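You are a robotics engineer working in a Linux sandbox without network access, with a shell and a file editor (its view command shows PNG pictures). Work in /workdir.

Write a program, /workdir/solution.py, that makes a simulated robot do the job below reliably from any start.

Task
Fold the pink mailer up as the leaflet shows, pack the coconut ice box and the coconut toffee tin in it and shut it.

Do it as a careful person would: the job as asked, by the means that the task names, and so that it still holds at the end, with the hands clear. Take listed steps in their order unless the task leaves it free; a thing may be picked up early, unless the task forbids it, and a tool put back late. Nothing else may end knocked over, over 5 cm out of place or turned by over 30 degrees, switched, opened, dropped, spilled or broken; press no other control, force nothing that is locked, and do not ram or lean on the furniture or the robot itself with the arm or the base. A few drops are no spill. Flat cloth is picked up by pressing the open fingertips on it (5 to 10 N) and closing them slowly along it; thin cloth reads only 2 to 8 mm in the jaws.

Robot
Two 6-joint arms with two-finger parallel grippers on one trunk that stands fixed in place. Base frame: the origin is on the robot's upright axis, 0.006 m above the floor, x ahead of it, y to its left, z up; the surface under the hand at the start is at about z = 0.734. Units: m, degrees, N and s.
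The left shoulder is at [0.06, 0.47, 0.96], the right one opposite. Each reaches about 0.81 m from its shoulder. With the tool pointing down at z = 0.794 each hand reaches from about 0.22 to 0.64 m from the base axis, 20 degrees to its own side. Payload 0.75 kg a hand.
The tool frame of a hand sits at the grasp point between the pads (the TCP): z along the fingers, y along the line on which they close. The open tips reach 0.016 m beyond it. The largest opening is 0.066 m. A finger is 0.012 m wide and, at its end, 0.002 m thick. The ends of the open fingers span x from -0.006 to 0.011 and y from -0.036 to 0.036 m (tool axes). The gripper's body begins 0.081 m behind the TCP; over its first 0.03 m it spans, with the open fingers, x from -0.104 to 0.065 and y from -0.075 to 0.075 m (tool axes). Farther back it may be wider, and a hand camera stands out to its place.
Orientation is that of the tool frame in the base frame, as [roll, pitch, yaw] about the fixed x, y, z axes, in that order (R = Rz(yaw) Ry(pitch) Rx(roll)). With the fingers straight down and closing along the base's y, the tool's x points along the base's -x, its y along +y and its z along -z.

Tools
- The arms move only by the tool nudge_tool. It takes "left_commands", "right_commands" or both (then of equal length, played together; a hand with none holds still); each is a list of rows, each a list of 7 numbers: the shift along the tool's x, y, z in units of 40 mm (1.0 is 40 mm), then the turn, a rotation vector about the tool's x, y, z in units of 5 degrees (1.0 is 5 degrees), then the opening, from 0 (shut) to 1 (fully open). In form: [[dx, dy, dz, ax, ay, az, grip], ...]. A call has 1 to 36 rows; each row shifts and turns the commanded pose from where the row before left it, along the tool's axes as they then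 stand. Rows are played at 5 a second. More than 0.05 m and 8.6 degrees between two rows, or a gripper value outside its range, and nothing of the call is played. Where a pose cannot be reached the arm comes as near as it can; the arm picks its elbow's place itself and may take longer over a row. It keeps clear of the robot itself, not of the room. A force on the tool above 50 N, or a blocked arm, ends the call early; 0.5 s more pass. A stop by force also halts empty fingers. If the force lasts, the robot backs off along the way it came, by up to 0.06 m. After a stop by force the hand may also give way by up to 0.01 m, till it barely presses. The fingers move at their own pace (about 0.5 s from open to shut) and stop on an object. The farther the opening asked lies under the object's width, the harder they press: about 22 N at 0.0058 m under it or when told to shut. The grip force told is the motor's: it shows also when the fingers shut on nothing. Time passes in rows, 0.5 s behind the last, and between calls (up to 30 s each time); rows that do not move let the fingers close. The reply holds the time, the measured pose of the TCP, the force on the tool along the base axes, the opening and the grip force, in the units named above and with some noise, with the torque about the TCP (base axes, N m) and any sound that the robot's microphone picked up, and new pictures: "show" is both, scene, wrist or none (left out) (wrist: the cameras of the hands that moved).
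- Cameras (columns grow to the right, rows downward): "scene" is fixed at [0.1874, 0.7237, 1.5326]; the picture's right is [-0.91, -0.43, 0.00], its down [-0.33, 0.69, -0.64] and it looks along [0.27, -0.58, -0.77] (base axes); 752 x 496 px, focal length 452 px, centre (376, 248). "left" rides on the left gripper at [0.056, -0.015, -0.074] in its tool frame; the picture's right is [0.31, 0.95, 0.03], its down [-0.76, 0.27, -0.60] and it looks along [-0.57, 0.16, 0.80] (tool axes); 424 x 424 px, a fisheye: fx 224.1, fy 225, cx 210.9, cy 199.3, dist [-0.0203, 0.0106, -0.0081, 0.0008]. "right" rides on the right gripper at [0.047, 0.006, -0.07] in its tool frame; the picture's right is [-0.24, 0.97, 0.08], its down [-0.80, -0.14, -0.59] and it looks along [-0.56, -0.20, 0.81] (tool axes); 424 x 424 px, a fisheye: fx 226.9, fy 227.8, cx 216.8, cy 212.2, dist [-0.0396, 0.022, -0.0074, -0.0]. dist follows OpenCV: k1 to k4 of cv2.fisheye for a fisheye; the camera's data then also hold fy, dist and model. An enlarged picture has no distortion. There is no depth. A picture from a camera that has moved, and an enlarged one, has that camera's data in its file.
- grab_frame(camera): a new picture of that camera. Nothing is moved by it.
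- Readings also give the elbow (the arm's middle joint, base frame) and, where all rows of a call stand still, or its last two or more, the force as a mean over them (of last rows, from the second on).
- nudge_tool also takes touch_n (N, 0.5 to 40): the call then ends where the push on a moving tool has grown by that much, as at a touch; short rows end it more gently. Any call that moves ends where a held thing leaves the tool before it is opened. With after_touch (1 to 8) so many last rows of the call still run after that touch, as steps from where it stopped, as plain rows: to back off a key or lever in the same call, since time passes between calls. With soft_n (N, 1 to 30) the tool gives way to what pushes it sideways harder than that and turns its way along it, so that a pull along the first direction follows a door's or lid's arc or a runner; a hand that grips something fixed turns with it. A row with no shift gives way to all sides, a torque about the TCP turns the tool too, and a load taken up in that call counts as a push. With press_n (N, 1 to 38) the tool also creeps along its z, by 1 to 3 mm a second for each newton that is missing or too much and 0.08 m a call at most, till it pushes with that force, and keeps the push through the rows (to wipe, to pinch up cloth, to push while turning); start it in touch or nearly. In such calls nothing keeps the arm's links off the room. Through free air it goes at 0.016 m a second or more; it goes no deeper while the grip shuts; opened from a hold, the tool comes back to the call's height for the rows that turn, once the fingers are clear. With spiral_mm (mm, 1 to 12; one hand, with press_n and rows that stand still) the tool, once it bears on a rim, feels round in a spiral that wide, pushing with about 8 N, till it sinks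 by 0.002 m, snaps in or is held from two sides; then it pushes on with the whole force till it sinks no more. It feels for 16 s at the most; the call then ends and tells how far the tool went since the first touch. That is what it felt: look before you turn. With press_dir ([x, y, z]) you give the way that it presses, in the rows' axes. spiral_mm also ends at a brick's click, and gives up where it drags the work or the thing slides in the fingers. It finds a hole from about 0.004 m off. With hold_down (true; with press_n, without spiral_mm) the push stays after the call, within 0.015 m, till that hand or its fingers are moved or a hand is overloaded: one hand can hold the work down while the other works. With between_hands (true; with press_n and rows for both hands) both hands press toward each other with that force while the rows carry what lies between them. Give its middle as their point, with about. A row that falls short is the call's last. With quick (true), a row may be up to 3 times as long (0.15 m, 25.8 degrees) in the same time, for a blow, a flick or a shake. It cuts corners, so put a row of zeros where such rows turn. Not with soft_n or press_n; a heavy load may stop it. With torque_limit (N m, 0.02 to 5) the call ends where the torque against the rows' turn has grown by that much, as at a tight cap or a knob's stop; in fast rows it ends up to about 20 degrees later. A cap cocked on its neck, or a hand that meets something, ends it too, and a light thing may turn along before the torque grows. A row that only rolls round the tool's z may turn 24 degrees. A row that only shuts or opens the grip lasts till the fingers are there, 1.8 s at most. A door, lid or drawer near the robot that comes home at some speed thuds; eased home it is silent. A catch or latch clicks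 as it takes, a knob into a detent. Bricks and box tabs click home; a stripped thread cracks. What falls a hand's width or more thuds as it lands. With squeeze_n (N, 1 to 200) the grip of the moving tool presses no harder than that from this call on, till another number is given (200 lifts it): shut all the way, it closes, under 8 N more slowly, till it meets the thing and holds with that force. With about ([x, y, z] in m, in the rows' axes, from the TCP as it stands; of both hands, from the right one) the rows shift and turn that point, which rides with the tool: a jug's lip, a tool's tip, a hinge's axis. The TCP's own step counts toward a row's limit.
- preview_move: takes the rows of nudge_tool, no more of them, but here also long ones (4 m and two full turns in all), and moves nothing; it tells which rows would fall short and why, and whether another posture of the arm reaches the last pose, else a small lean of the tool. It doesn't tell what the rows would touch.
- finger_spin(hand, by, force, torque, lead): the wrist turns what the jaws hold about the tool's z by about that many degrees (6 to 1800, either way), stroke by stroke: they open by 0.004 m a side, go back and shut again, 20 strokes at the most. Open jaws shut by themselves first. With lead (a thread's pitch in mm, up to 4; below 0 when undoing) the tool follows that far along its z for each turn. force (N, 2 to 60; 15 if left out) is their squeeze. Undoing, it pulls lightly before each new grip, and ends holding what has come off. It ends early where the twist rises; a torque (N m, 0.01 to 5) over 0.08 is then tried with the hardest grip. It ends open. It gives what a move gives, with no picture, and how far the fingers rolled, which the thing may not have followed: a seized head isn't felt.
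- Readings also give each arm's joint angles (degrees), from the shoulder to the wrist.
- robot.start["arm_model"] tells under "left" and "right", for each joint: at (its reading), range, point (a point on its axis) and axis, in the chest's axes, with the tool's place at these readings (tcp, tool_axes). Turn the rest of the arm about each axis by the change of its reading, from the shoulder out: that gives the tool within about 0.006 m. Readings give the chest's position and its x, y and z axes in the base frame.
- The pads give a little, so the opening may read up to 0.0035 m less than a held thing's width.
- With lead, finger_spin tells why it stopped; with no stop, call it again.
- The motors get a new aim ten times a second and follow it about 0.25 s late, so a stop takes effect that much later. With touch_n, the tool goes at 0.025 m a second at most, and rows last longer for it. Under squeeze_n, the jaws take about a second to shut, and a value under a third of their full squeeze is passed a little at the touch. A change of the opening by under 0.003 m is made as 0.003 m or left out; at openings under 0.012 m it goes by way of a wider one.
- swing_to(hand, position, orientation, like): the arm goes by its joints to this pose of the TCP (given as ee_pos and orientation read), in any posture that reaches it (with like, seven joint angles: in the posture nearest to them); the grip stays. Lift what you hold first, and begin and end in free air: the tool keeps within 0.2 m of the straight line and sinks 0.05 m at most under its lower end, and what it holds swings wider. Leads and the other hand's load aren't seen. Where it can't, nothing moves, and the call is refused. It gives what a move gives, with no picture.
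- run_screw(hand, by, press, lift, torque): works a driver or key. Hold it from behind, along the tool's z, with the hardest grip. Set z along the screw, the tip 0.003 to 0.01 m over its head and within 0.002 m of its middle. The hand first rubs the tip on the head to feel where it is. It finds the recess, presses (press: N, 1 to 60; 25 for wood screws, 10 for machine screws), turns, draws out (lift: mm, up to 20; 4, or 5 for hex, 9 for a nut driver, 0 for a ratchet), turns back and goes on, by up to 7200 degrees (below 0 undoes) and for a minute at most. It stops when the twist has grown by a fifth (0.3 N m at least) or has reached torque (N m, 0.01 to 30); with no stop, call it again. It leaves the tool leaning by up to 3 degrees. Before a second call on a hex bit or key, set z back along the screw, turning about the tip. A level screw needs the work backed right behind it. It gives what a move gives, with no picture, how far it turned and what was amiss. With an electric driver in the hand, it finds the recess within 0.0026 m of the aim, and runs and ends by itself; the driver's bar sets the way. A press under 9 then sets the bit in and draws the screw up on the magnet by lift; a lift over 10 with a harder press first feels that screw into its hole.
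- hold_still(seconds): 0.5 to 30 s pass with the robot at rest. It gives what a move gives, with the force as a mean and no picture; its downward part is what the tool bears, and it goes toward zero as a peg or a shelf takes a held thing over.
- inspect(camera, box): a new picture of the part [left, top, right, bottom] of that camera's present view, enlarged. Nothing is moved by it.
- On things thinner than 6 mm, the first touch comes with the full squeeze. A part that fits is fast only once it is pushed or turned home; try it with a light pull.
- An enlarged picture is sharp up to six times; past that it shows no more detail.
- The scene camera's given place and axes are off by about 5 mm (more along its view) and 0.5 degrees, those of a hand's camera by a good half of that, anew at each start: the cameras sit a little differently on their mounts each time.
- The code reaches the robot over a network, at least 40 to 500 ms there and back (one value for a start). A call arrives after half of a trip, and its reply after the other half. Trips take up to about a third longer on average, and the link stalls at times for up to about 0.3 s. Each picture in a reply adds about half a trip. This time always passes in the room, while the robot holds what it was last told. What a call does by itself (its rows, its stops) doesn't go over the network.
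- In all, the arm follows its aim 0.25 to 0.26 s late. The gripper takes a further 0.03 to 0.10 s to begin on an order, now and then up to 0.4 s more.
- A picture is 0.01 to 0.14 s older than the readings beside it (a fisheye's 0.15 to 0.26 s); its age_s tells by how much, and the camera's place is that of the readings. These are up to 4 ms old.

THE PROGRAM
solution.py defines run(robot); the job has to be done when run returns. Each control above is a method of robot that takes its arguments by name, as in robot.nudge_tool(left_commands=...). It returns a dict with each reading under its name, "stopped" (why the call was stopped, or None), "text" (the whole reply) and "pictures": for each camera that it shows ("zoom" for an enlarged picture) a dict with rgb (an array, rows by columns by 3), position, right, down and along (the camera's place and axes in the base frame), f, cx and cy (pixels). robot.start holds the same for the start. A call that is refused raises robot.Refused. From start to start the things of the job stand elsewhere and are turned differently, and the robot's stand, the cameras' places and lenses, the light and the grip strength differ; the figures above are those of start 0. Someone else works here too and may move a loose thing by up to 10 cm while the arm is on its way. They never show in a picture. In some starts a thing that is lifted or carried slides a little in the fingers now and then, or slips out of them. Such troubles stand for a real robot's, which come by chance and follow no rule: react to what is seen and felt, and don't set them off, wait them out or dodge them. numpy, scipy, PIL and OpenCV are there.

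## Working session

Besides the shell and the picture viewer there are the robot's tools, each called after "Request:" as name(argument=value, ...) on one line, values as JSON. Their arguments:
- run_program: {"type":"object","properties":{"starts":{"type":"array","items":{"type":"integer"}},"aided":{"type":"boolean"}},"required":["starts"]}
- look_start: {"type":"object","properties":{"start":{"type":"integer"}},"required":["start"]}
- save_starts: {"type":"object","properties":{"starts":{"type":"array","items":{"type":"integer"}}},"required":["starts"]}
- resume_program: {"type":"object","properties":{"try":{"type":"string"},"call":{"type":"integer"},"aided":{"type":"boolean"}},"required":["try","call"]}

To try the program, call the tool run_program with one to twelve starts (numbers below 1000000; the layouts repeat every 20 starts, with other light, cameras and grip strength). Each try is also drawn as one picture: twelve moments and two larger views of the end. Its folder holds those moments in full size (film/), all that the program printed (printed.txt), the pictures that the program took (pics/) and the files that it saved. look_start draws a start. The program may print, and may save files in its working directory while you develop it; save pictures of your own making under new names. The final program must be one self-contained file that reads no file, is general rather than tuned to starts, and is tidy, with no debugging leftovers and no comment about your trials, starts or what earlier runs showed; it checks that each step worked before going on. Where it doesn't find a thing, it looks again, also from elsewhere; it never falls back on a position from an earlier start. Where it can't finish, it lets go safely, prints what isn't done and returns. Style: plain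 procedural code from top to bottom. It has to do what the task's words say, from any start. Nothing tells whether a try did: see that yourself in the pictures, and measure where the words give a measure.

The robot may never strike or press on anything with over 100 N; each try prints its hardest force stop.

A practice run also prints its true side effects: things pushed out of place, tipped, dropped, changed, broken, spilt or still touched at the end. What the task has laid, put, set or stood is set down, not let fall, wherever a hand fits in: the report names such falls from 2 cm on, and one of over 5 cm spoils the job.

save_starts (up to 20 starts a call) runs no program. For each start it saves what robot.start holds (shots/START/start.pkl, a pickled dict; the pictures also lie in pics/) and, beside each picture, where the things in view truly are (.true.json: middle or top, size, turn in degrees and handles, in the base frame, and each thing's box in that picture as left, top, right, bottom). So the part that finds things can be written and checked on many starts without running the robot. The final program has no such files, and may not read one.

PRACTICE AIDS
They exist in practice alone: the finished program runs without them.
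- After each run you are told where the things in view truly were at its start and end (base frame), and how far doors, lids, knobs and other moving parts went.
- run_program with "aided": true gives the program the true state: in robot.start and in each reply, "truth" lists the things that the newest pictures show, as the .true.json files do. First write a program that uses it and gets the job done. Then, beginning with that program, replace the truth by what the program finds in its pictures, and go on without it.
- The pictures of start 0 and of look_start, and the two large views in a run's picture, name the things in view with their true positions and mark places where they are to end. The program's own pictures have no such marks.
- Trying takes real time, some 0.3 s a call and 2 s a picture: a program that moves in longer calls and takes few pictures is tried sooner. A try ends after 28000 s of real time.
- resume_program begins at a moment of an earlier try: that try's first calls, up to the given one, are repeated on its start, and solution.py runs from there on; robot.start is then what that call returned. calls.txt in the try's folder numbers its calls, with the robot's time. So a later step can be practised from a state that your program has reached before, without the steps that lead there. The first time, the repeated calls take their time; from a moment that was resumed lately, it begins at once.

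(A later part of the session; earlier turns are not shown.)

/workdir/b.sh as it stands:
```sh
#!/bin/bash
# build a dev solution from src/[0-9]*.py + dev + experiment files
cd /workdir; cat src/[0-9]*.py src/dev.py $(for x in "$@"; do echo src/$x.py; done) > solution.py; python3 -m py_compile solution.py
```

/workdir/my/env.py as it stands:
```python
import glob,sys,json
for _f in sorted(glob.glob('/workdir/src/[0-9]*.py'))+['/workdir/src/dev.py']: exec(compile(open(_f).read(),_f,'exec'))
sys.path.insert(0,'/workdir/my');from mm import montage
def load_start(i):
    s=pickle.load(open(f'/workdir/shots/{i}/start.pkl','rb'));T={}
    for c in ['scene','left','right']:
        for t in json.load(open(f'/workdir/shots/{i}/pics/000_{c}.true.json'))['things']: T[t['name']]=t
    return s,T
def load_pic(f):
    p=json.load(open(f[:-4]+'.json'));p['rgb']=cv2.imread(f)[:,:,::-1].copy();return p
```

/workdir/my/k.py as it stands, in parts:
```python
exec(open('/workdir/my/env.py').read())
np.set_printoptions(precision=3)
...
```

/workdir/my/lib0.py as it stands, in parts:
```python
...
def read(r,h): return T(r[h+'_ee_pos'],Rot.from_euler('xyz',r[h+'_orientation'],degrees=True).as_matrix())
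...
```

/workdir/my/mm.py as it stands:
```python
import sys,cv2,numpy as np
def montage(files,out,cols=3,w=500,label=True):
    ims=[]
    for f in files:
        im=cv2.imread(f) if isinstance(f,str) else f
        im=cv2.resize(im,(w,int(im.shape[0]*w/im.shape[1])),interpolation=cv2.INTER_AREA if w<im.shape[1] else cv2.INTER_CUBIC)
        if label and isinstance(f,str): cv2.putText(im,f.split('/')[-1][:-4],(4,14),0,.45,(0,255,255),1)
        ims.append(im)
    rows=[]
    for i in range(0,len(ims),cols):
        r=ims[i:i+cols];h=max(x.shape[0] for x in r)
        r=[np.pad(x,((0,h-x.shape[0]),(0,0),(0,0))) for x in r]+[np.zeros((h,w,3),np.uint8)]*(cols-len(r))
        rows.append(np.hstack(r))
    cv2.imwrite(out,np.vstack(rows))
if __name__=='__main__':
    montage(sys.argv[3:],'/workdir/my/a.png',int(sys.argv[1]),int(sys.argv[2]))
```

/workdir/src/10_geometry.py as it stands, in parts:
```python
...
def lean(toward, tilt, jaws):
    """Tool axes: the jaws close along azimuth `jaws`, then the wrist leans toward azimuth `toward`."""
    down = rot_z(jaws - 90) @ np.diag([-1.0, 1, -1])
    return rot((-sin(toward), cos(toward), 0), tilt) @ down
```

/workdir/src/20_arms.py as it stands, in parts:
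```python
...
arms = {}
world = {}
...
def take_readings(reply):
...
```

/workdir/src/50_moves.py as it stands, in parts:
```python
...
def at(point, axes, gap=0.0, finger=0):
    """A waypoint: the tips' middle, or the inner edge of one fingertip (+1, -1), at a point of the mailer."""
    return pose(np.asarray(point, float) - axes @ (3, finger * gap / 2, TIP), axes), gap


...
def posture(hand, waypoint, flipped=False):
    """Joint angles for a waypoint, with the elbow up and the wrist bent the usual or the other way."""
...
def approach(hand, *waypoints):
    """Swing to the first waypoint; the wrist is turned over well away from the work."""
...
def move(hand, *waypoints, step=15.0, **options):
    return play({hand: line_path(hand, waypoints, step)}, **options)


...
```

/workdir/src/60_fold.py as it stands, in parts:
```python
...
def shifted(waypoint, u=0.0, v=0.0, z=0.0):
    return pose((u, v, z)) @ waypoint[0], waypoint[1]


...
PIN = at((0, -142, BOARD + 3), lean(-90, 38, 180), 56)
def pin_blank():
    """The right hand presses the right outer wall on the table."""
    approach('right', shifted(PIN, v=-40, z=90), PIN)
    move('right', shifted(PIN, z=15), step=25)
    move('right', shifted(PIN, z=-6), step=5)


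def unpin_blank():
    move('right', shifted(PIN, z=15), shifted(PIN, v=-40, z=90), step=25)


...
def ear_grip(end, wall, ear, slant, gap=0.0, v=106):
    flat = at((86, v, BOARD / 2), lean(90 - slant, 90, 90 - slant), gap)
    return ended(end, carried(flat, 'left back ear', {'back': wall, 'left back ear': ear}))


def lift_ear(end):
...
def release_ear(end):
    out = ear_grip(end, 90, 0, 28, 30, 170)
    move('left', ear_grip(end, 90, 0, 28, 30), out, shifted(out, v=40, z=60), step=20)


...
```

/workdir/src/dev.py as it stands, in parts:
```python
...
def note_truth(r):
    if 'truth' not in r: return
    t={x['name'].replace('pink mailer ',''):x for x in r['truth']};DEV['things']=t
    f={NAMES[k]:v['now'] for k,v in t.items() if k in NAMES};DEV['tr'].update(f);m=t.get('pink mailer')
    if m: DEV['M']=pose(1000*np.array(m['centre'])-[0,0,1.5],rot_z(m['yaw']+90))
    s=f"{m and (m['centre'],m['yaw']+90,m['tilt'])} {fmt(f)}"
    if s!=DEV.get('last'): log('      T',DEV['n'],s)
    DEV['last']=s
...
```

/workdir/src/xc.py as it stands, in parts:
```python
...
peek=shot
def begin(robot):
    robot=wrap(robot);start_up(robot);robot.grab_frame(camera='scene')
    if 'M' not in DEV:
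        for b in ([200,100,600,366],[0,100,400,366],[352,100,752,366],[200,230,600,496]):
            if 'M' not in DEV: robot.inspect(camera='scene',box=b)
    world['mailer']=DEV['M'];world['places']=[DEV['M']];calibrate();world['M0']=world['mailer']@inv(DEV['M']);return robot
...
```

View /workdir/start0/pics/000_scene.png

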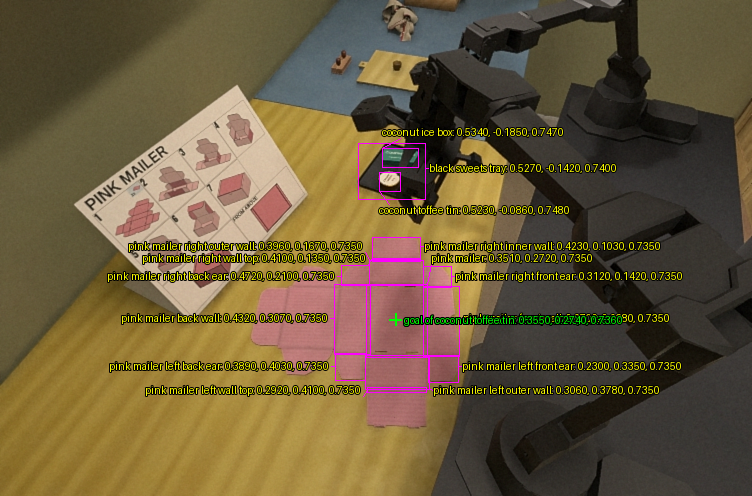

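```bash
cd /workdir && W=200 ./L 80; ls runs; ./M 3 450
```

```text
/workdir/runs/018_start18
      T 93 ([0.387, 0.07, 0.733], 2.0, 0) LBE=-2 RFE=1 RBE=-17 RT=1
95 219s  r [  -0. -142.   21.] err [-0.8 -2.9  0.1] F [-4 -2  2] w55.2 [  37   39  101   67   33 -110] 
96 221s  r [  -0. -142.    0.] err [2.6 0.2 7.8] F [-10 -11  17] w56.0 [  37   42  100   70   33 -113] 
100 229s  l [-82.  106.6  20.5] err [-1.2 -0.1  2.4] F [-2  3  2] w66.1 [ 46  24 122  22  25  30] 
101 236s  l [-82.   49.6  56.5] err [ 1.5 -2.3  6.1] F [-2  4  8] w65.8 [ 52  23 111  14  34  44] 
      T 102 ([0.387, 0.07, 0.733], 2.0, 0) back=87 LFE=92 RFE=1 RBE=-17 RT=1
103 239s  l [-82.  182.1 102. ] err [-0.6 -0.6  0.6] F [ 3 -4 -2] w66.1 [ 36   4 131  18  37  26] 
107 249s  l [-86.   96.7  21.4] err [ 2.3  0.5 -0.4] F [-2  1  2] w1.7 [  34   30  127 -101  -38  -39] 
108 255s  l [-67.2  99.9  33.7] err [ 0.1  1.6 -1.4] F [3 5 0] w5.3 [ 33  26 131 -88 -35 -21] 
      T 109 ([0.384, 0.071, 0.735], 4.0, 1) front=19 LFE=47 LBE=-2 RFE=1 RBE=-17 RO=1 RT=1
110 263s  l [-34.6  99.6  27.6] err [-3.2  5.8 -2.1] F [-9 13  7] w2.8 [  26   35  114 -115  -49  132] 
      T 112 ([0.4, 0.069, 0.733], -1.0, 0) front=152 LFE=-45 LBE=-2 RFE=-44 RBE=-17 RO=-1 RT=1
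113 280s  l [-56.5 106.   31. ] err [ 5.4  5.1 -2.7] F [2 8 2] w2.0 [ 23  38 132 -73 -58  15] 
114 282s  r [   0. -182.   96.] err [-1.7  0.3  1.4] F [ 5  3 -2] w55.2 [  33   26  107   57   39 -101] 
115 284s  l [-56.5 210.   91. ] err [ 0.1 -1.  -1.6] F [ 3 -1 -3] w30.0 [  3  23 140 -98 -62  22] 
      T 116 ([0.389, 0.067, 0.733], 3.0, 0) LFE=0 LBE=-2 RFE=-24 RBE=-17 RT=1
118 288s  r [-56.5 -63.7  68.6] err [ 1.9 -2.3 -2.9] F [-4 -4  2] w49.0 [ 49  35  99  64  30 -96] 
119 290s  r [-56.5 -38.   38. ] err [ 0.6 -0.7 -2.8] F [-4 -5  3] w1.7 [ 51  41  94  66  28 -96] 
      T 120 ([0.389, 0.067, 0.733], 3.0, 0) front=90 back=86 LFE=0 RFE=-24 RBE=-17 RT=1
122 294s  l [ 81.8 113.5  28. ] err [-0.9  1.3  0.1] F [-3  3  3] w0.0 [ 17  43 104 -99 -51  45] 
123 300s  l [49.6 41.  28. ] err [8.5 8.  1.2] F [-3 10  5] w16.0 [ 27  43 104 -90 -45  45] 
      T 125 ([0.395, 0.063, 0.734], -1.0, 1) front=90 back=91 lid=-2 LFE=0 LBE=156 LW=-5 RFE=-24 RBE=-17 RO=0 RT=1
126 308s  l [ 42.4 155.2  78. ] err [-0.5 -0.7 -1. ] F [ 4 -2 -4] w55.4 [  13   30  117 -102  -53   43] 
128 311s  l [-81.8 113.5  28. ] err [-0.4  0.9 -2.2] F [-2  2  3] w0.0 [ 29  33 137 -68 -51  14] 
129 317s  l [-49.6  41.   28. ] err [ 1.   2.2 -1.8] F [0 1 0] w17.4 [ 36  36 123 -69 -44  27] 
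      T 131 ([0.391, 0.067, 0.733], 3.0, 0) front=90 back=83 LFE=162 LBE=91 LW=1 RFE=-24 RBE=-17 RO=0 RT=1
132 326s  l [-42.4 155.2  78. ] err [-1.9 -0.2  0.8] F [ 3 -2 -4] w54.9 [ 17  22 136 -89 -51  30] 
      T 133 ([0.391, 0.067, 0.733], 3.0, 0) front=90 back=83 LFE=95 LBE=91 LW=1 RFE=-24 RBE=-17 RO=0 RT=1
137 334s  l [  0.  189.3  23.3] err [-2.6 -1.7 -0.2] F [ 1 -1  2] w65.8 [ 26  25 121  36  30  -2] 
138 337s  l [ -0.  178.9  22.4] err [ 0.4  5.  -3.9] F [ 1  4 -3] w66.1 [ 26  26 119  35  30   0] 
139 342s  l [  0.   86.6 135.1] err [-0.7 -0.3 -0.8] F [-3  3  0] w65.8 [ 38  18 103  18  48  31] 
      T 140 ([0.391, 0.067, 0.733], 3.0, 0) front=90 back=83 lid=-0 LFE=95 LBE=91 LO=0 LW=1 RFE=-24 RBE=-17 RT=1
141 344s  l [  0.  172.8 111.9] err [-0.4 -1.3  0.8] F [ 5 -2 -1] w65.8 [ 28  13 116  24  43  15] 
      T 142 ([0.391, 0.067, 0.733], 3.0, 0) front=90 back=83 LFE=95 LBE=91 LO=0 LT=-0 LI=-1 LW=1 RFE=-24 RBE=-17 RT=1
144 355s  l [-15.   88.7 113.4] err [-0.5  1.  -0.3] F [-3  3  1] w0.0 [  39   17  110   24   41 -134] 
      T 145 ([0.39, 0.067, 0.733], 3.0, 0) front=90 back=83 lid=-0 LFE=95 LBE=91 LO=0 LT=-0 LW=1 RFE=-24 RBE=-17 RT=1
146 358s  l [-15.   62.5  59.3] err [ 0.9 -1.3  0.6] F [-1  2  2] w51.0 [  44   28  103   16   38 -144] 
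148 362s  l [-15.   79.5  26.7] err [ 0.6  0.5 -0.5] F [-2  4  2] w8.1 [  48   35   95   -3   49 -126] 
      T 149 ([0.39, 0.067, 0.733], 3.0, 0) front=90 back=83 LFE=94 LBE=91 LO=0 LI=-0 LW=1 RFE=-24 RBE=-17 RT=1
150 363s  l [-15.   79.5  20.7] err [ 0.7 -0.4  1.3] F [-1  0  2] w8.1 [  48   36   95   -3   48 -127] 
151 367s  l [-15.  199.5 126.7] err [ 0.9 -0.2 -1.2] F [ 5 -4 -1] w25.2 [  36   11  113   -3   55 -139] 
      T 152 ([0.39, 0.067, 0.733], 3.0, 0) front=90 back=83 lid=-0 LFE=94 LI=-0 LW=1 RFE=-24 RBE=-17 RT=1
002_start6
003_start18
004_start18
005_start18
005_start19
006_start18
007_start18
008_start18
009_start18
010_start18
011_start18
012_start18
013_start18
014_start18
015_start18
016_start18
017_start18
018_start18
```

View /workdir/my/a.png

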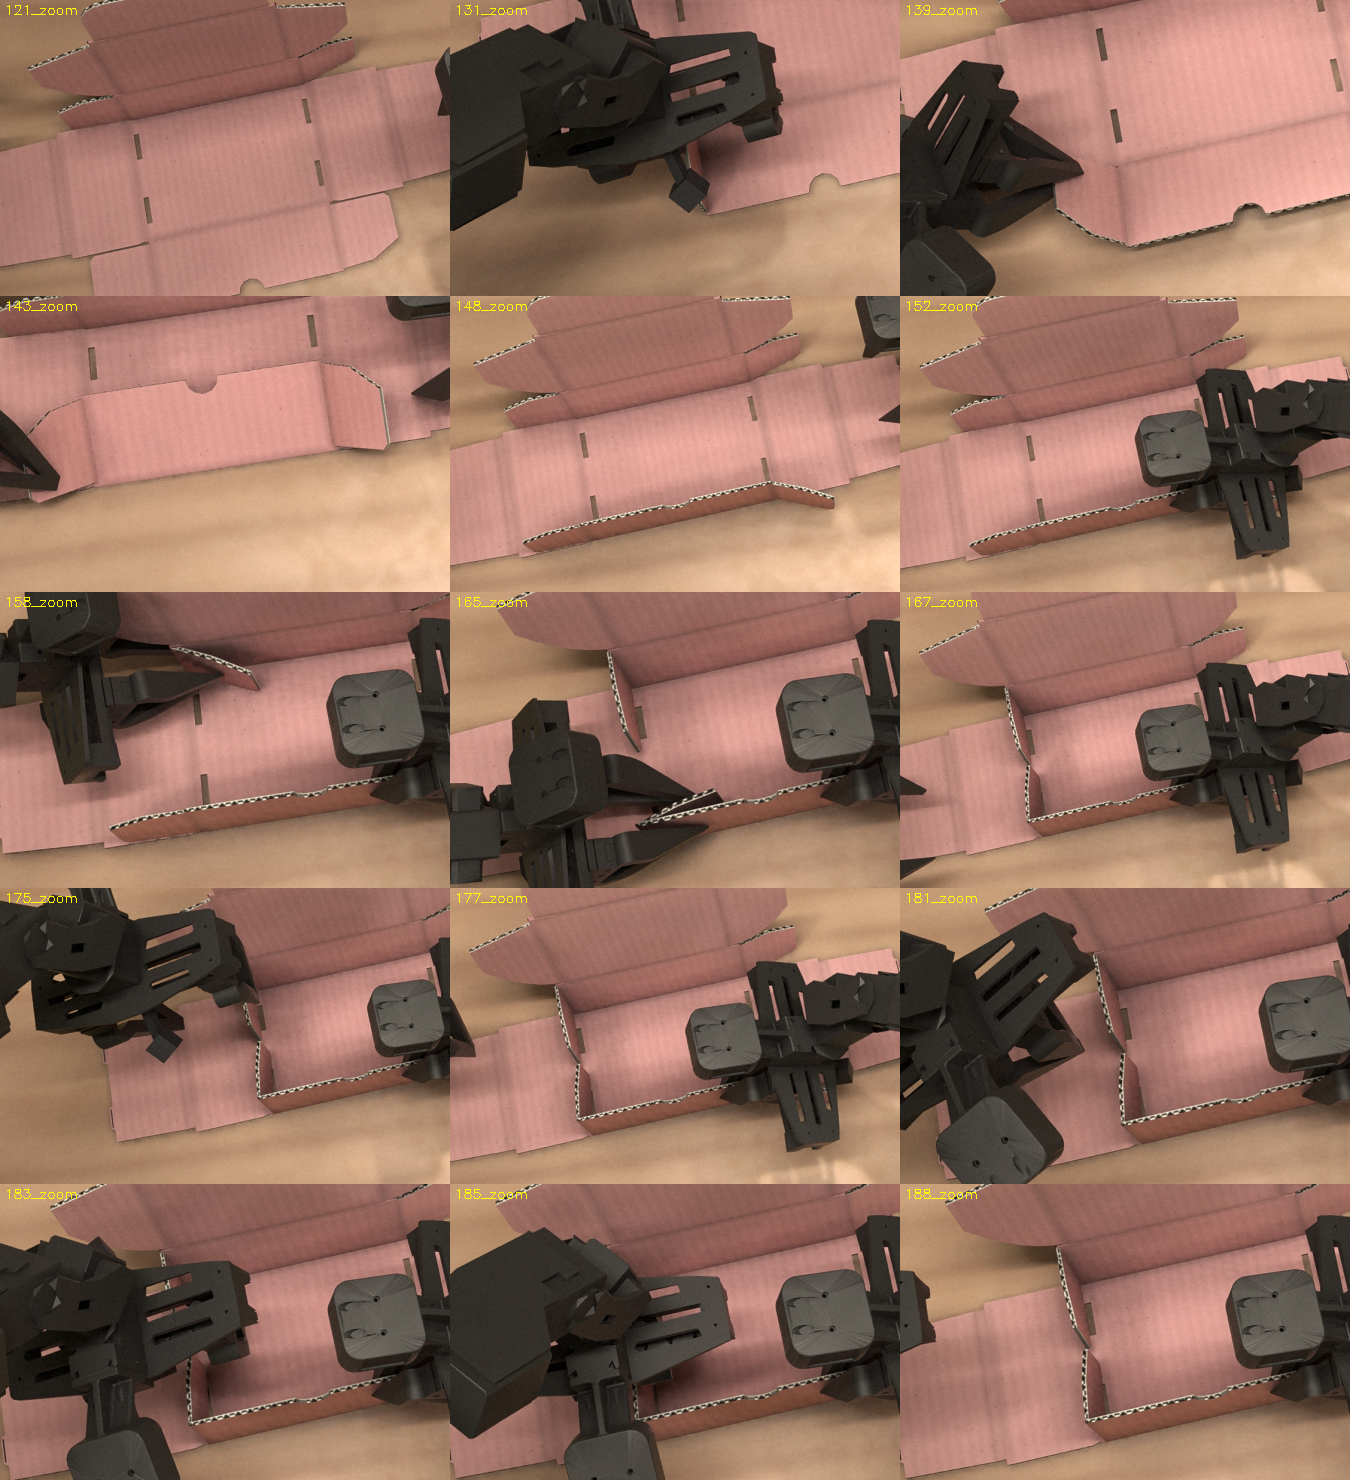

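```bash
cd /workdir && python3 - <<'E'
exec(open('my/env.py').read())
for i in range(20):
    s,T=load_start(i)
    print(i,[ (k.replace('pink mailer','')[:12],np.round(1000*np.array(T[k]['size'])).astype(int).tolist()) for k in ('pink mailer','pink mailer back wall','pink mailer front wall','coconut ice box','coconut toffee tin') if k in T])
E
cat > src/x3.py <<'E'
def raise_back():
    end='back'
    over=[ear_grip(end,w,np.interp(w,(0,40,90,125,152),(55,40,0,-18,-41)),26) for w in range(0,161,10)]
    before=ear_grip(end,0,50,26,40,150)
    approach('left',shifted(before,v=60,z=50),*over[::3])
    move('left',before,ear_grip(end,0,50,26,40),ear_grip(end,0,50,26))
    move('left',*over,step=6)
    take_readings(world['robot'].hold_still(seconds=12))
    peek((40,0,20),200)
    move('left',*over[:8:-1],step=6)
def run(robot):
    robot=begin(robot)
    pin_blank();lift_ear('back');peek((80,100,20),200);raise_back();unpin_blank();release_ear('back');peek((60,0,30),150)
    robot.hold_still(seconds=10);peek((60,0,30),150)
E
./b.sh xc x3
```

```text
Traceback (most recent call last):
  File "<stdin>", line 4, in <module>
KeyError: 'size'
```

Request:
run_program(starts=[3,5,8,13,16], aided=true)

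```text
start 3: the program ran to its end; ended at 146 s after 56 calls; force stops 0; side effects: none; picture: runs/019_start3/film.png
truly, at the start (base frame, m): pink mailer middle [0.318, 0.143, 0.738], turned -70.0 degrees; coconut ice box middle [0.49, -0.18, 0.751], turned 14.0 degrees; pink mailer inside top [0.321, 0.144, 0.739], turned -70.0 degrees; coconut toffee tin middle [0.458, -0.097, 0.75], turned 123.0 degrees; pink mailer right inner wall middle [0.38, -0.031, 0.738], turned to 0.0 degrees (shut 90.0, open 0.0); pink mailer back wall middle [0.401, 0.173, 0.738], turned to -0.0 degrees (shut 90.0, open 0.0); pink mailer front wall middle [0.235, 0.113, 0.738], turned to 0.0 degrees (shut 90.0, open 0.0); pink mailer right wall top middle [0.368, 0.002, 0.738], turned to 0.0 degrees (shut 90.0, open 0.0); black sweets tray middle [0.465, -0.15, 0.742], turned -166.0 degrees; pink mailer left outer wall middle [0.279, 0.251, 0.738], turned to -0.0 degrees (shut 90.0, open 0.0); pink mailer left back ear middle [0.364, 0.271, 0.738], turned to 0.0 degrees (shut 90.0, open 0.0); pink mailer right outer wall middle [0.356, 0.035, 0.738], turned to -0.0 degrees (shut 90.0, open 0.0); pink mailer right front ear middle [0.272, 0.015, 0.738], turned to -0.0 degrees (shut 90.0, open 0.0); pink mailer left front ear middle [0.201, 0.212, 0.738], turned to -0.0 degrees (shut 90.0, open 0.0); pink mailer left wall top middle [0.267, 0.284, 0.738], turned to 0.0 degrees (shut 90.0, open 0.0); pink mailer right back ear middle [0.435, 0.073, 0.738], turned to 0.0 degrees (shut 90.0, open 0.0)
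truly, at the end (base frame, m): pink mailer middle [0.319, 0.138, 0.738], turned -70.0 degrees; coconut ice box middle [0.49, -0.18, 0.751], turned 14.0 degrees; pink mailer inside top [0.322, 0.14, 0.74], turned -70.0 degrees; coconut toffee tin middle [0.458, -0.097, 0.75], turned 123.0 degrees; pink mailer right inner wall middle [0.381, -0.035, 0.738], turned to -0.0 degrees (shut 90.0, open 0.0); pink mailer right wall top middle [0.369, -0.003, 0.738], turned to -0.0 degrees (shut 90.0, open 0.0); pink mailer left inner wall middle [0.257, 0.312, 0.738], turned to -0.0 degrees (shut 90.0, open 0.0); pink mailer right outer wall middle [0.357, 0.03, 0.738], turned to 0.0 degrees (shut 90.0, open 0.0); pink mailer left wall top middle [0.268, 0.28, 0.738], turned to -0.0 degrees (shut 90.0, open 0.0); pink mailer right back ear middle [0.436, 0.069, 0.738], turned to 0.0 degrees (shut 90.0, open 0.0); pink mailer right front ear middle [0.272, 0.011, 0.738], turned to 0.0 degrees (shut 90.0, open 0.0); pink mailer left back ear middle [0.365, 0.266, 0.738], turned to 0.1 degrees (shut 90.0, open 0.0); pink mailer left outer wall middle [0.28, 0.247, 0.738], turned to 0.0 degrees (shut 90.0, open 0.0); black sweets tray middle [0.465, -0.15, 0.742], turned -166.0 degrees; pink mailer left lid wing middle [0.451, 0.287, 0.738], turned to 0.0 degrees (shut 90.0, open 0.0); pink mailer left front ear middle [0.202, 0.208, 0.738], turned to 0.0 degrees (shut 90.0, open 0.0)
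truly, parts that move: pink mailer right inner wall turns from 90 (shut) to 0 (open) degrees: 0 at the start, 0 to 0 on the way, -0 at the end; pink mailer back wall turns from 90 (shut) to 0 (open) degrees: -0 at the start, -0 to -0 on the way, -0 at the end; pink mailer front wall turns from 90 (shut) to 0 (open) degrees: 0 at the start, 0 to 0 on the way, 0 at the end; pink mailer right wall top turns from 90 (shut) to 0 (open) degrees: 0 at the start, 0 to 0 on the way, -0 at the end; pink mailer left outer wall turns from 90 (shut) to 0 (open) degrees: -0 at the start, -0 to -0 on the way, 0 at the end; pink mailer left back ear turns from 90 (shut) to 0 (open) degrees: 0 at the start, 0 to 0.1 on the way, 0.1 at the end; pink mailer right outer wall turns from 90 (shut) to 0 (open) degrees: -0 at the start, -0 to -0 on the way, 0 at the end; pink mailer right front ear turns from 90 (shut) to 0 (open) degrees: -0 at the start, -0 to -0 on the way, 0 at the end

start 5: the program ran to its end; ended at 148 s after 56 calls; force stops 0; side effects: none; picture: runs/019_start5/film.png
truly, at the start (base frame, m): pink mailer middle [0.321, 0.121, 0.733], turned -90.0 degrees; coconut ice box middle [0.491, -0.234, 0.745], turned 20.0 degrees; pink mailer inside top [0.325, 0.121, 0.735], turned -90.0 degrees; coconut toffee tin middle [0.456, -0.139, 0.745], turned -170.0 degrees; pink mailer left back ear middle [0.408, 0.226, 0.733], turned to 0.0 degrees (shut 90.0, open 0.0); pink mailer left lid wing middle [0.496, 0.216, 0.733], turned to 0.0 degrees (shut 90.0, open 0.0); pink mailer back wall middle [0.409, 0.121, 0.733], turned to -0.0 degrees (shut 90.0, open 0.0); pink mailer lid middle [0.495, 0.12, 0.733], turned to -0.0 degrees (shut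 90.0, open 0.0); pink mailer left outer wall middle [0.321, 0.236, 0.733], turned to -0.0 degrees (shut 90.0, open 0.0); pink mailer left wall top middle [0.321, 0.271, 0.733], turned to 0.0 degrees (shut 90.0, open 0.0); pink mailer left inner wall middle [0.322, 0.305, 0.733], turned to 0.0 degrees (shut 90.0, open 0.0); pink mailer tuck flap middle [0.578, 0.12, 0.733], turned to -0.0 degrees (shut 90.0, open 0.0); pink mailer right inner wall middle [0.32, -0.063, 0.733], turned to 0.0 degrees (shut 90.0, open 0.0); pink mailer right lid wing middle [0.495, 0.025, 0.733], turned to 0.0 degrees (shut 90.0, open 0.0); pink mailer right back ear middle [0.407, 0.016, 0.733], turned to 0.0 degrees (shut 90.0, open 0.0); pink mailer right wall top middle [0.32, -0.029, 0.733], turned to 0.0 degrees (shut 90.0, open 0.0)
truly, at the end (base frame, m): pink mailer middle [0.319, 0.122, 0.733], turned -90.0 degrees; coconut ice box middle [0.491, -0.234, 0.745], turned 20.0 degrees; pink mailer inside top [0.323, 0.122, 0.735], turned -90.0 degrees; coconut toffee tin middle [0.456, -0.139, 0.745], turned -170.0 degrees; pink mailer right inner wall middle [0.32, -0.062, 0.735], turned to 1.1 degrees (shut 90.0, open 0.0); pink mailer right wall top middle [0.32, -0.027, 0.733], turned to 1.0 degrees (shut 90.0, open 0.0); pink mailer right lid wing middle [0.388, 0.027, 0.851], turned to 0.0 degrees (shut 90.0, open 0.0); pink mailer left inner wall middle [0.318, 0.307, 0.733], turned to -0.0 degrees (shut 90.0, open 0.0); pink mailer left lid wing middle [0.387, 0.218, 0.851], turned to 0.0 degrees (shut 90.0, open 0.0); pink mailer right outer wall middle [0.319, 0.007, 0.733], turned to 0.2 degrees (shut 90.0, open 0.0); pink mailer right back ear middle [0.384, 0.018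, 0.763], turned to -12.0 degrees (shut 90.0, open 0.0); pink mailer left wall top middle [0.318, 0.272, 0.733], turned to -0.0 degrees (shut 90.0, open 0.0); pink mailer left back ear middle [0.378, 0.228, 0.763], turned to -0.7 degrees (shut 90.0, open 0.0); pink mailer left outer wall middle [0.319, 0.237, 0.733], turned to 0.0 degrees (shut 90.0, open 0.0); pink mailer right front ear middle [0.233, 0.017, 0.734], turned to 1.3 degrees (shut 90.0, open 0.0); pink mailer lid middle [0.388, 0.123, 0.851], turned to -0.1 degrees (shut 90.0, open 0.0)
truly, parts that move: pink mailer left back ear turns from 90 (shut) to 0 (open) degrees: 0 at the start, -40.7 to 86.6 on the way, -0.7 at the end; pink mailer left lid wing turns from 90 (shut) to 0 (open) degrees: 0 at the start, 0 to 0 on the way, 0 at the end; pink mailer back wall turns from 90 (shut) to 0 (open) degrees: -0 at the start, -0 to 147.2 on the way, 87.6 at the end; pink mailer lid turns from 90 (shut) to 0 (open) degrees: -0 at the start, -0.1 to -0 on the way, -0.1 at the end; pink mailer left outer wall turns from 90 (shut) to 0 (open) degrees: -0 at the start, -0 to 1.3 on the way, 0 at the end; pink mailer left wall top turns from 90 (shut) to 0 (open) degrees: 0 at the start, 0 to 0 on the way, -0 at the end; pink mailer left inner wall turns from 90 (shut) to 0 (open) degrees: 0 at the start, 0 to 0 on the way, -0 at the end; pink mailer tuck flap turns from 90 (shut) to 0 (open) degrees: -0 at the start, -0 to -0 on the way, -0 at the end

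start 8: the program ran to its end; ended at 150 s after 56 calls; force stops 0; side effects: none; picture: runs/019_start8/film.png
truly, at the start (base frame, m): pink mailer middle [0.352, 0.136, 0.734], turned -121.0 degrees; coconut ice box middle [0.358, -0.223, 0.747], turned 90.0 degrees; pink mailer inside top [0.355, 0.134, 0.736], turned -121.0 degrees; coconut toffee tin middle [0.429, -0.244, 0.746], turned 128.0 degrees; black sweets tray middle [0.399, -0.221, 0.739], turned 74.0 degrees; pink mailer right inner wall middle [0.256, -0.021, 0.734], turned to 0.0 degrees (shut 90.0, open 0.0); pink mailer right back ear middle [0.371, 0.001, 0.734], turned to 0.0 degrees (shut 90.0, open 0.0); pink mailer right wall top middle [0.274, 0.008, 0.734], turned to 0.0 degrees (shut 90.0, open 0.0); pink mailer right lid wing middle [0.451, -0.036, 0.734], turned to 0.0 degrees (shut 90.0, open 0.0); pink mailer right outer wall middle [0.292, 0.038, 0.734], turned to -0.0 degrees (shut 90.0, open 0.0); pink mailer right front ear middle [0.223, 0.092, 0.734], turned to -0.0 degrees (shut 90.0, open 0.0); pink mailer front wall middle [0.277, 0.182, 0.734], turned to 0.0 degrees (shut 90.0, open 0.0); pink mailer back wall middle [0.427, 0.09, 0.734], turned to -0.0 degrees (shut 90.0, open 0.0); pink mailer lid middle [0.501, 0.045, 0.734], turned to -0.0 degrees (shut 90.0, open 0.0); pink mailer left front ear middle [0.333, 0.271, 0.734], turned to -0.0 degrees (shut 90.0, open 0.0); pink mailer tuck flap middle [0.571, 0.002, 0.734], turned to -0.0 degrees (shut 90.0, open 0.0)
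truly, at the end (base frame, m): pink mailer middle [0.351, 0.136, 0.734], turned -121.0 degrees; coconut ice box middle [0.358, -0.223, 0.747], turned 90.0 degrees; pink mailer inside top [0.355, 0.134, 0.736], turned -121.0 degrees; coconut toffee tin middle [0.429, -0.244, 0.746], turned 128.0 degrees; pink mailer right wall top middle [0.273, 0.008, 0.734], turned to -0.0 degrees (shut 90.0, open 0.0); pink mailer right inner wall middle [0.255, -0.021, 0.734], turned to -0.0 degrees (shut 90.0, open 0.0); pink mailer right outer wall middle [0.292, 0.038, 0.734], turned to 0.0 degrees (shut 90.0, open 0.0); pink mailer right back ear middle [0.371, 0.001, 0.734], turned to 0.0 degrees (shut 90.0, open 0.0); pink mailer right front ear middle [0.223, 0.091, 0.734], turned to 0.0 degrees (shut 90.0, open 0.0); pink mailer left inner wall middle [0.447, 0.293, 0.734], turned to -0.0 degrees (shut 90.0, open 0.0); pink mailer left wall top middle [0.43, 0.264, 0.734], turned to -0.0 degrees (shut 90.0, open 0.0); pink mailer left back ear middle [0.48, 0.18, 0.734], turned to 0.1 degrees (shut 90.0, open 0.0); pink mailer left outer wall middle [0.411, 0.234, 0.734], turned to -0.0 degrees (shut 90.0, open 0.0); pink mailer back wall middle [0.427, 0.09, 0.734], turned to -0.0 degrees (shut 90.0, open 0.0); pink mailer front wall middle [0.277, 0.181, 0.734], turned to 0.0 degrees (shut 90.0, open 0.0); pink mailer right lid wing middle [0.451, -0.037, 0.734], turned to 0.0 degrees (shut 90.0, open 0.0)
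truly, parts that move: pink mailer right inner wall turns from 90 (shut) to 0 (open) degrees: 0 at the start, 0 to 0 on the way, -0 at the end; pink mailer right back ear turns from 90 (shut) to 0 (open) degrees: 0 at the start, 0 to 0 on the way, 0 at the end; pink mailer right wall top turns from 90 (shut) to 0 (open) degrees: 0 at the start, 0 to 0 on the way, -0 at the end; pink mailer right lid wing turns from 90 (shut) to 0 (open) degrees: 0 at the start, 0 to 0 on the way, 0 at the end; pink mailer right outer wall turns from 90 (shut) to 0 (open) degrees: -0 at the start, -0 to -0 on the way, 0 at the end; pink mailer right front ear turns from 90 (shut) to 0 (open) degrees: -0 at the start, -0 to -0 on the way, 0 at the end; pink mailer front wall turns from 90 (shut) to 0 (open) degrees: 0 at the start, 0 to 0 on the way, 0 at the end; pink mailer back wall turns from 90 (shut) to 0 (open) degrees: -0 at the start, -0 to -0 on the way, -0 at the end

start 13: the program ran to its end; ended at 152 s after 56 calls; force stops 0; side effects: none; picture: runs/019_start13/film.png
truly, at the start (base frame, m): pink mailer middle [0.324, 0.075, 0.747], turned -85.0 degrees; coconut ice box middle [0.447, -0.259, 0.759], turned 95.0 degrees; pink mailer inside top [0.328, 0.075, 0.749], turned -85.0 degrees; coconut toffee tin middle [0.512, -0.321, 0.759], turned -165.0 degrees; pink mailer back wall middle [0.412, 0.082, 0.747], turned to -0.0 degrees (shut 90.0, open 0.0); pink mailer front wall middle [0.237, 0.067, 0.747], turned to 0.0 degrees (shut 90.0, open 0.0); pink mailer left outer wall middle [0.314, 0.189, 0.747], turned to -0.0 degrees (shut 90.0, open 0.0); pink mailer right outer wall middle [0.334, -0.04, 0.747], turned to -0.0 degrees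 (shut 90.0, open 0.0); pink mailer left back ear middle [0.401, 0.187, 0.747], turned to 0.0 degrees (shut 90.0, open 0.0); pink mailer right back ear middle [0.42, -0.022, 0.747], turned to 0.0 degrees (shut 90.0, open 0.0); pink mailer left front ear middle [0.228, 0.171, 0.747], turned to -0.0 degrees (shut 90.0, open 0.0); pink mailer left wall top middle [0.311, 0.224, 0.747], turned to 0.0 degrees (shut 90.0, open 0.0); pink mailer right front ear middle [0.247, -0.038, 0.747], turned to -0.0 degrees (shut 90.0, open 0.0); pink mailer right wall top middle [0.337, -0.075, 0.747], turned to 0.0 degrees (shut 90.0, open 0.0); pink mailer lid middle [0.498, 0.09, 0.747], turned to -0.0 degrees (shut 90.0, open 0.0); pink mailer right inner wall middle [0.34, -0.109, 0.747], turned to 0.0 degrees (shut 90.0, open 0.0)
truly, at the end (base frame, m): pink mailer middle [0.321, 0.078, 0.747], turned -84.0 degrees; coconut ice box middle [0.447, -0.259, 0.759], turned 95.0 degrees; pink mailer inside top [0.325, 0.078, 0.749], turned -84.0 degrees; coconut toffee tin middle [0.512, -0.321, 0.759], turned -165.0 degrees; pink mailer right inner wall middle [0.34, -0.105, 0.749], turned to 0.8 degrees (shut 90.0, open 0.0); pink mailer right wall top middle [0.336, -0.071, 0.748], turned to 0.5 degrees (shut 90.0, open 0.0); pink mailer left inner wall middle [0.303, 0.261, 0.748], turned to 0.2 degrees (shut 90.0, open 0.0); pink mailer right lid wing middle [0.398, -0.01, 0.865], turned to 0.0 degrees (shut 90.0, open 0.0); pink mailer left lid wing middle [0.379, 0.179, 0.865], turned to 0.0 degrees (shut 90.0, open 0.0); pink mailer left back ear middle [0.37, 0.188, 0.777], turned to -1.2 degrees (shut 90.0, open 0.0); pink mailer left wall top middle [0.307, 0.227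, 0.748], turned to 0.3 degrees (shut 90.0, open 0.0); pink mailer right outer wall middle [0.333, -0.036, 0.748], turned to 0.2 degrees (shut 90.0, open 0.0); pink mailer right back ear middle [0.395, -0.02, 0.777], turned to -10.1 degrees (shut 90.0, open 0.0); pink mailer left outer wall middle [0.31, 0.193, 0.748], turned to 0.4 degrees (shut 90.0, open 0.0); pink mailer right front ear middle [0.246, -0.035, 0.748], turned to 1.3 degrees (shut 90.0, open 0.0); pink mailer lid middle [0.388, 0.085, 0.865], turned to -0.1 degrees (shut 90.0, open 0.0)
truly, parts that move: pink mailer back wall turns from 90 (shut) to 0 (open) degrees: -0 at the start, -0 to 145.9 on the way, 87.6 at the end; pink mailer front wall turns from 90 (shut) to 0 (open) degrees: 0 at the start, 0 to 0 on the way, 0 at the end; pink mailer left outer wall turns from 90 (shut) to 0 (open) degrees: -0 at the start, -0 to 0.8 on the way, 0.4 at the end; pink mailer right outer wall turns from 90 (shut) to 0 (open) degrees: -0 at the start, -8.3 to 0.2 on the way, 0.2 at the end; pink mailer left back ear turns from 90 (shut) to 0 (open) degrees: 0 at the start, -38.1 to 90.3 on the way, -1.2 at the end; pink mailer right back ear turns from 90 (shut) to 0 (open) degrees: 0 at the start, -22.5 to 0 on the way, -10.1 at the end; pink mailer left front ear turns from 90 (shut) to 0 (open) degrees: -0 at the start, -0 to -0 on the way, 0 at the end; pink mailer left wall top turns from 90 (shut) to 0 (open) degrees: 0 at the start, 0 to 0.4 on the way, 0.3 at the end

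start 16: the program ran to its end; ended at 148 s after 56 calls; force stops 0; side effects: none; picture: runs/019_start16/film.png
truly, at the start (base frame, m): pink mailer middle [0.362, 0.114, 0.744], turned -97.0 degrees; coconut ice box middle [0.368, -0.241, 0.757], turned -92.0 degrees; pink mailer inside top [0.366, 0.114, 0.746], turned -97.0 degrees; coconut toffee tin middle [0.271, -0.255, 0.756], turned -99.0 degrees; pink mailer front wall middle [0.275, 0.124, 0.744], turned to 0.0 degrees (shut 90.0, open 0.0); pink mailer right outer wall middle [0.349, 0.0, 0.744], turned to -0.0 degrees (shut 90.0, open 0.0); pink mailer back wall middle [0.45, 0.104, 0.744], turned to -0.0 degrees (shut 90.0, open 0.0); pink mailer right front ear middle [0.264, 0.02, 0.744], turned to -0.0 degrees (shut 90.0, open 0.0); pink mailer left outer wall middle [0.376, 0.228, 0.744], turned to -0.0 degrees (shut 90.0, open 0.0); black sweets tray middle [0.328, -0.245, 0.749], turned -70.0 degrees; pink mailer left front ear middle [0.289, 0.229, 0.744], turned to -0.0 degrees (shut 90.0, open 0.0); pink mailer right wall top middle [0.345, -0.035, 0.744], turned to 0.0 degrees (shut 90.0, open 0.0); pink mailer right back ear middle [0.436, 0.0, 0.744], turned to 0.0 degrees (shut 90.0, open 0.0); pink mailer right inner wall middle [0.341, -0.069, 0.744], turned to 0.0 degrees (shut 90.0, open 0.0); pink mailer left back ear middle [0.461, 0.208, 0.744], turned to 0.0 degrees (shut 90.0, open 0.0); pink mailer left wall top middle [0.38, 0.263, 0.744], turned to 0.0 degrees (shut 90.0, open 0.0)
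truly, at the end (base frame, m): pink mailer middle [0.362, 0.113, 0.744], turned -97.0 degrees; coconut ice box middle [0.368, -0.241, 0.757], turned -92.0 degrees; pink mailer inside top [0.366, 0.113, 0.746], turned -97.0 degrees; coconut toffee tin middle [0.271, -0.255, 0.756], turned -99.0 degrees; pink mailer right inner wall middle [0.339, -0.069, 0.746], turned to 0.9 degrees (shut 90.0, open 0.0); pink mailer right lid wing middle [0.412, 0.011, 0.862], turned to 0.3 degrees (shut 90.0, open 0.0); pink mailer right wall top middle [0.343, -0.035, 0.745], turned to 0.6 degrees (shut 90.0, open 0.0); pink mailer left inner wall middle [0.385, 0.296, 0.746], turned to 0.2 degrees (shut 90.0, open 0.0); pink mailer right back ear middle [0.412, 0.002, 0.774], turned to -12.9 degrees (shut 90.0, open 0.0); pink mailer left lid wing middle [0.436, 0.2, 0.862], turned to 0.1 degrees (shut 90.0, open 0.0); pink mailer right outer wall middle [0.347, -0.001, 0.745], turned to 0.5 degrees (shut 90.0, open 0.0); pink mailer left wall top middle [0.381, 0.262, 0.745], turned to 0.4 degrees (shut 90.0, open 0.0); pink mailer left back ear middle [0.432, 0.21, 0.774], turned to 0.9 degrees (shut 90.0, open 0.0); pink mailer left outer wall middle [0.377, 0.227, 0.745], turned to 0.7 degrees (shut 90.0, open 0.0); pink mailer right front ear middle [0.263, 0.02, 0.745], turned to 1.1 degrees (shut 90.0, open 0.0); pink mailer lid middle [0.424, 0.105, 0.862], turned to 0.1 degrees (shut 90.0, open 0.0)
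truly, parts that move: pink mailer front wall turns from 90 (shut) to 0 (open) degrees: 0 at the start, 0 to 0 on the way, 0 at the end; pink mailer right outer wall turns from 90 (shut) to 0 (open) degrees: -0 at the start, -7.8 to 0.6 on the way, 0.5 at the end; pink mailer back wall turns from 90 (shut) to 0 (open) degrees: -0 at the start, -0 to 147.4 on the way, 89.5 at the end; pink mailer right front ear turns from 90 (shut) to 0 (open) degrees: -0 at the start, -0 to 1.1 on the way, 1.1 at the end; pink mailer left outer wall turns from 90 (shut) to 0 (open) degrees: -0 at the start, -0 to 1.7 on the way, 0.7 at the end; pink mailer left front ear turns from 90 (shut) to 0 (open) degrees: -0 at the start, -0 to -0 on the way, -0 at the end; pink mailer right wall top turns from 90 (shut) to 0 (open) degrees: 0 at the start, 0 to 4 on the way, 0.6 at the end; pink mailer right back ear turns from 90 (shut) to 0 (open) degrees: 0 at the start, -27.1 to 0.6 on the way, -12.9 at the end
```

```bash
cd /workdir && for s in 3 8 5; do echo == $s; head -12 runs/019_start$s/log.txt | cut -c1-190; done; grep -h "back=1" runs/019*/log.txt | cut -c1-120; python3 -c "
import json;print(json.load(open('shots/0/pics/000_scene.true.json'))['things'][0])"; python3 my/mm.py 3 450 $(ls runs/019_start3/pics/*zoom.png | head -1) $(ls runs/019_start8/pics/*zoom.png | head -1) $(ls runs/019_start5/pics/*zoom.png | head -1)
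```

```text
== 3
      T 3 ([0.318, 0.143, 0.738], 20.0, 0) 
[-0.08, 0.13, -0.15, 0.76, 0.2, -0.02] [-0.5 -2.6  1.7 -0.1 -0.1  0. ] [0.01, -0.01, 0.05, -0.07, 0.06, 0.06] [0.19, 0.56, 0.34, 0.19, 0.25, 0.23]
[0.35, 0.12, 0.18, -1.83, 0.45, 1.05] [-0.7  1.3  6.  -0.2 -0.1  0.5] [-0.06, -0.45, 0.08, 0.13, -0.18, -0.18] [0.17, -0.47, 0.16, 0.19, 0.56, 0.06]
[316.5 141.  736.1] 19.65766478596243 0.798017640723686
35 78s  r [  -0. -142.   21.] err [ 4.8 -0.1 13.4] F [-5 -3  2] w55.8 [  45   46   81   53   45 -100] 
36 79s  r [   0. -142.    0.] err [ 4.2  0.9 13.7] F [-4 -3  2] w55.8 [  45   49   81   55   43 -103] 
38 83s  l [ 82.  106.6  20.5] err [-0.1  0.2 -0.1] F [-1  2  3] w66.0 [ 28  20 128  26  23  23] 
39 90s  l [82.  49.6 56.5] err [-0.2  0.9 -0. ] F [-3  4  1] w66.0 [ 34  20 117  16  32  40] 
      T 40 ([0.319, 0.138, 0.738], 20.0, 0) 
41 93s  l [ 82.  182.1 102. ] err [-0.5  1.  -0.5] F [ 2 -2 -3] w66.0 [ 17  -1 136  19  37  20] 
46 103s  l [86.  96.7 21.4] err [-0.2 -0.1 -1.3] F [-3  2  2] w0.0 [  10   35  117 -120  -56  151] 
48 114s  l [34.6 99.6 27.6] err [-0.2  0.1 -0.4] F [ 1 -1  1] w0.0 [ 31  22 153 -28 -41 -80] 
== 8
      T 3 ([0.352, 0.136, 0.734], -31.0, 0) 
[-1.15, -0.19, -0.34, 4.7, 0.57, 2.81] [ 3.9  1.2 -0.3  0.3 -0.2 -1.9] [-0.04, 0.02, 0.03, 0.14, 0.09, -0.11] [0.14, 0.26, 0.22, 0.15, 0.26, 0.24]
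[0.11, 0.05, 0.07, -0.6, -0.18, 3.16] [-1.   0.5  0.4 -0.8 -0.4  1.3] [0.01, -0.17, 0.35, -0.07, -0.1, 0.03] [0.15, 0.4, 0.07, 0.1, 0.04, 0.24]
[352.3 134.2 732.3] -31.133141395998972 5.0142568243441215
35 79s  r [  -0. -142.   21.] err [ 3.  -1.2  0.5] F [ 2 -3  5] w55.1 [  67   36  108 -104    6  109] 
36 80s  r [   3.3 -142.7   20.7] err [0. 0. 0.] F [ 1 -4  4] w55.1 [  67   36  108 -103    6  108] ["right hand out of reach, approached as far as the arm can: row 2 (row 2: the arm would me
38 84s  l [ 82.  106.6  20.5] err [2.8 0.6 3.4] F [1 0 1] w66.0 [ 29  46  76  12  59 -15] 
39 92s  l [82.  49.6 56.5] err [-1.   0.3 -2.4] F [-1  1 -4] w66.0 [36 43 76 12 62 -8] 
      T 40 ([0.351, 0.136, 0.734], -31.0, 0) 
41 94s  l [ 82.  182.1 102. ] err [-2.5 -0.1 -1.4] F [-3 -1 -3] w66.0 [ 21  40  72  11  72 -20] 
46 107s  l [78.1 76.6 35.4] err [-2.4  1.  -2.4] F [ 4 -1  0] w0.0 [  34   65   40 -174  -99  163] 
48 118s  l [34.6 99.6 27.6] err [ 0.9  1.4 -0.2] F [ 5  1 -3] w0.0 [  17   41  102 -125  -56  -41] 
== 5
      T 3 ([0.321, 0.121, 0.733], 0.0, 0) 
[0.87, -0.03, 0.05, -0.92, -1.64, -1.26] [ 1.8 -1.6  0.7 -0.2 -0.2  0.3] [-0.02, -0.07, 0.15, -0.04, -0.11, -0.01] [0.19, 0.58, 0.39, 0.17, 0.18, 0.21]
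[-0.55, -0.01, -0.06, 2.34, -0.91, 4.88] [-0.1  2.4  1.  -0.1  0.2 -0.1] [-0.06, 0.08, -0.1, -0.02, 0.09, -0.04] [0.19, 0.46, 0.34, 0.17, 0.28, 0.22]
[321.5 122.2 732.3] -0.1754839940160061 1.4335508560984354
35 78s  r [  -0. -142.   21.] err [ 0.4 -2.   1.6] F [-2 -4  2] w56.0 [  51   37  105   71   25 -110] 
36 79s  r [  -0. -142.    0.] err [1.2 2.7 7.4] F [-4 -5 10] w56.2 [  51   40  105   79   24 -118] 
38 82s  l [ 82.  106.6  20.5] err [-1.4  1.1  0.5] F [-4  2  2] w66.0 [ 27  29 111  25  37  10] 
39 90s  l [82.  49.6 56.5] err [3.5 0.6 5.5] F [-3  4  8] w65.9 [ 34  28 102  19  43  23] 
      T 40 ([0.325, 0.123, 0.733], -2.0, 0) LBE=87
41 92s  l [ 82.  182.1 102. ] err [-0.   0.1 -0.3] F [ 5 -2 -2] w66.0 [ 17  15 115  21  49   6] 
      T 42 ([0.325, 0.123, 0.733], -2.0, 0) LBE=42
46 104s  l [86.  96.7 21.4] err [-1.  -0.3  1.7] F [-4  3  7] w1.8 [  15   47   91 -133  -70  161] 
      T 50 ([0.32, 0.08, 0.748], 8.0, 0) back=146 LBE=-38 RFE=1 RBE=-22 RO=-1
      T 50 ([0.361, 0.116, 0.745], -6.0, 0) back=147 LBE=-38 RFE=1 RBE=-27 RT=1
      T 50 ([0.314, 0.126, 0.736], 3.0, 1) back=147 LBE=-41 LO=1 RFE=1 RBE=-26 RO=-5 RT=3 RI=0
{'name': 'pink mailer', 'centre': [0.351, 0.272, 0.735], 'size': [0.166, 0.113, 0.003], 'yaw': -67.0, 'tilt': 0, 'foot_top_z': [0.733, 0.736], 'box': [366, 284, 427, 357]}
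```

```bash
cd /workdir
python3 - <<'E'
exec(open('my/env.py').read())
for i in range(20):
    s,T=load_start(i)
    print(i,[ (k.replace('pink mailer','')[:12],np.round(1000*np.array(T[k]['size'])).astype(int).tolist()) for k in ('pink mailer',) if k in T and 'size' in T[k]],end=' ')
a,w,sc,_,_=pickle.load(open('runs/018_start18/st/132.pkl','rb'));arms.update(a);world.update(w)
print()
for tilt in (20,30,40,50):
  for jaws in (270,290,310):
    print(tilt,jaws,[ (posture('left',at((-15,v,z),lean(90,tilt,jaws)))[0].round().astype(int).tolist()) for v,z in ((205,30),(150,90))])
E
```

```text
0 [('', [166, 113, 3])] 1 [('', [166, 113, 3])] 2 [('', [166, 113, 3])] 3 [('', [166, 113, 3])] 4 [('', [166, 113, 3])] 5 [('', [166, 113, 3])] 6 [('', [166, 113, 3])] 7 [('', [166, 113, 3])] 8 [('', [166, 113, 3])] 9 [('', [166, 113, 3])] 10 [('', [166, 113, 3])] 11 [('', [166, 113, 3])] 12 [('', [166, 113, 3])] 13 [('', [166, 113, 3])] 14 [('', [166, 113, 3])] 15 [('', [166, 113, 3])] 16 [('', [166, 113, 3])] 17 [('', [166, 113, 3])] 18 [('', [166, 113, 3])] 19 [('', [166, 113, 3])] 
20 270 [[23, 21, 127, 41, 28, 170], [31, 15, 119, 28, 37, -167]]
20 290 [[23, 21, 127, 40, 29, -168], [31, 15, 119, 28, 37, -147]]
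20 310 [[23, 21, 127, 40, 29, -148], [31, 15, 119, 28, 37, -126]]
30 270 [[18, 23, 130, 63, 32, 145], [26, 15, 124, 49, 35, 170]]
30 290 [[18, 23, 130, 63, 32, 165], [27, 15, 124, 48, 35, -169]]
30 310 [[18, 23, 129, 58, 32, -169], [27, 15, 124, 48, 35, -149]]
40 270 [[12, 26, 132, 78, 39, 125], [22, 17, 128, 69, 39, 147]]
40 290 [[12, 26, 131, 78, 39, 145], [22, 17, 127, 69, 39, 168]]
40 310 [[12, 26, 131, 77, 39, 166], [22, 17, 127, 66, 39, -169]]
50 270 [[7, 31, 132, 86, 49, 112], [17, 20, 130, 83, 46, 129]]
50 290 [[7, 31, 132, 86, 49, 132], [17, 20, 130, 83, 46, 150]]
50 310 [[7, 31, 132, 85, 49, 153], [17, 20, 130, 83, 46, 170]]
```

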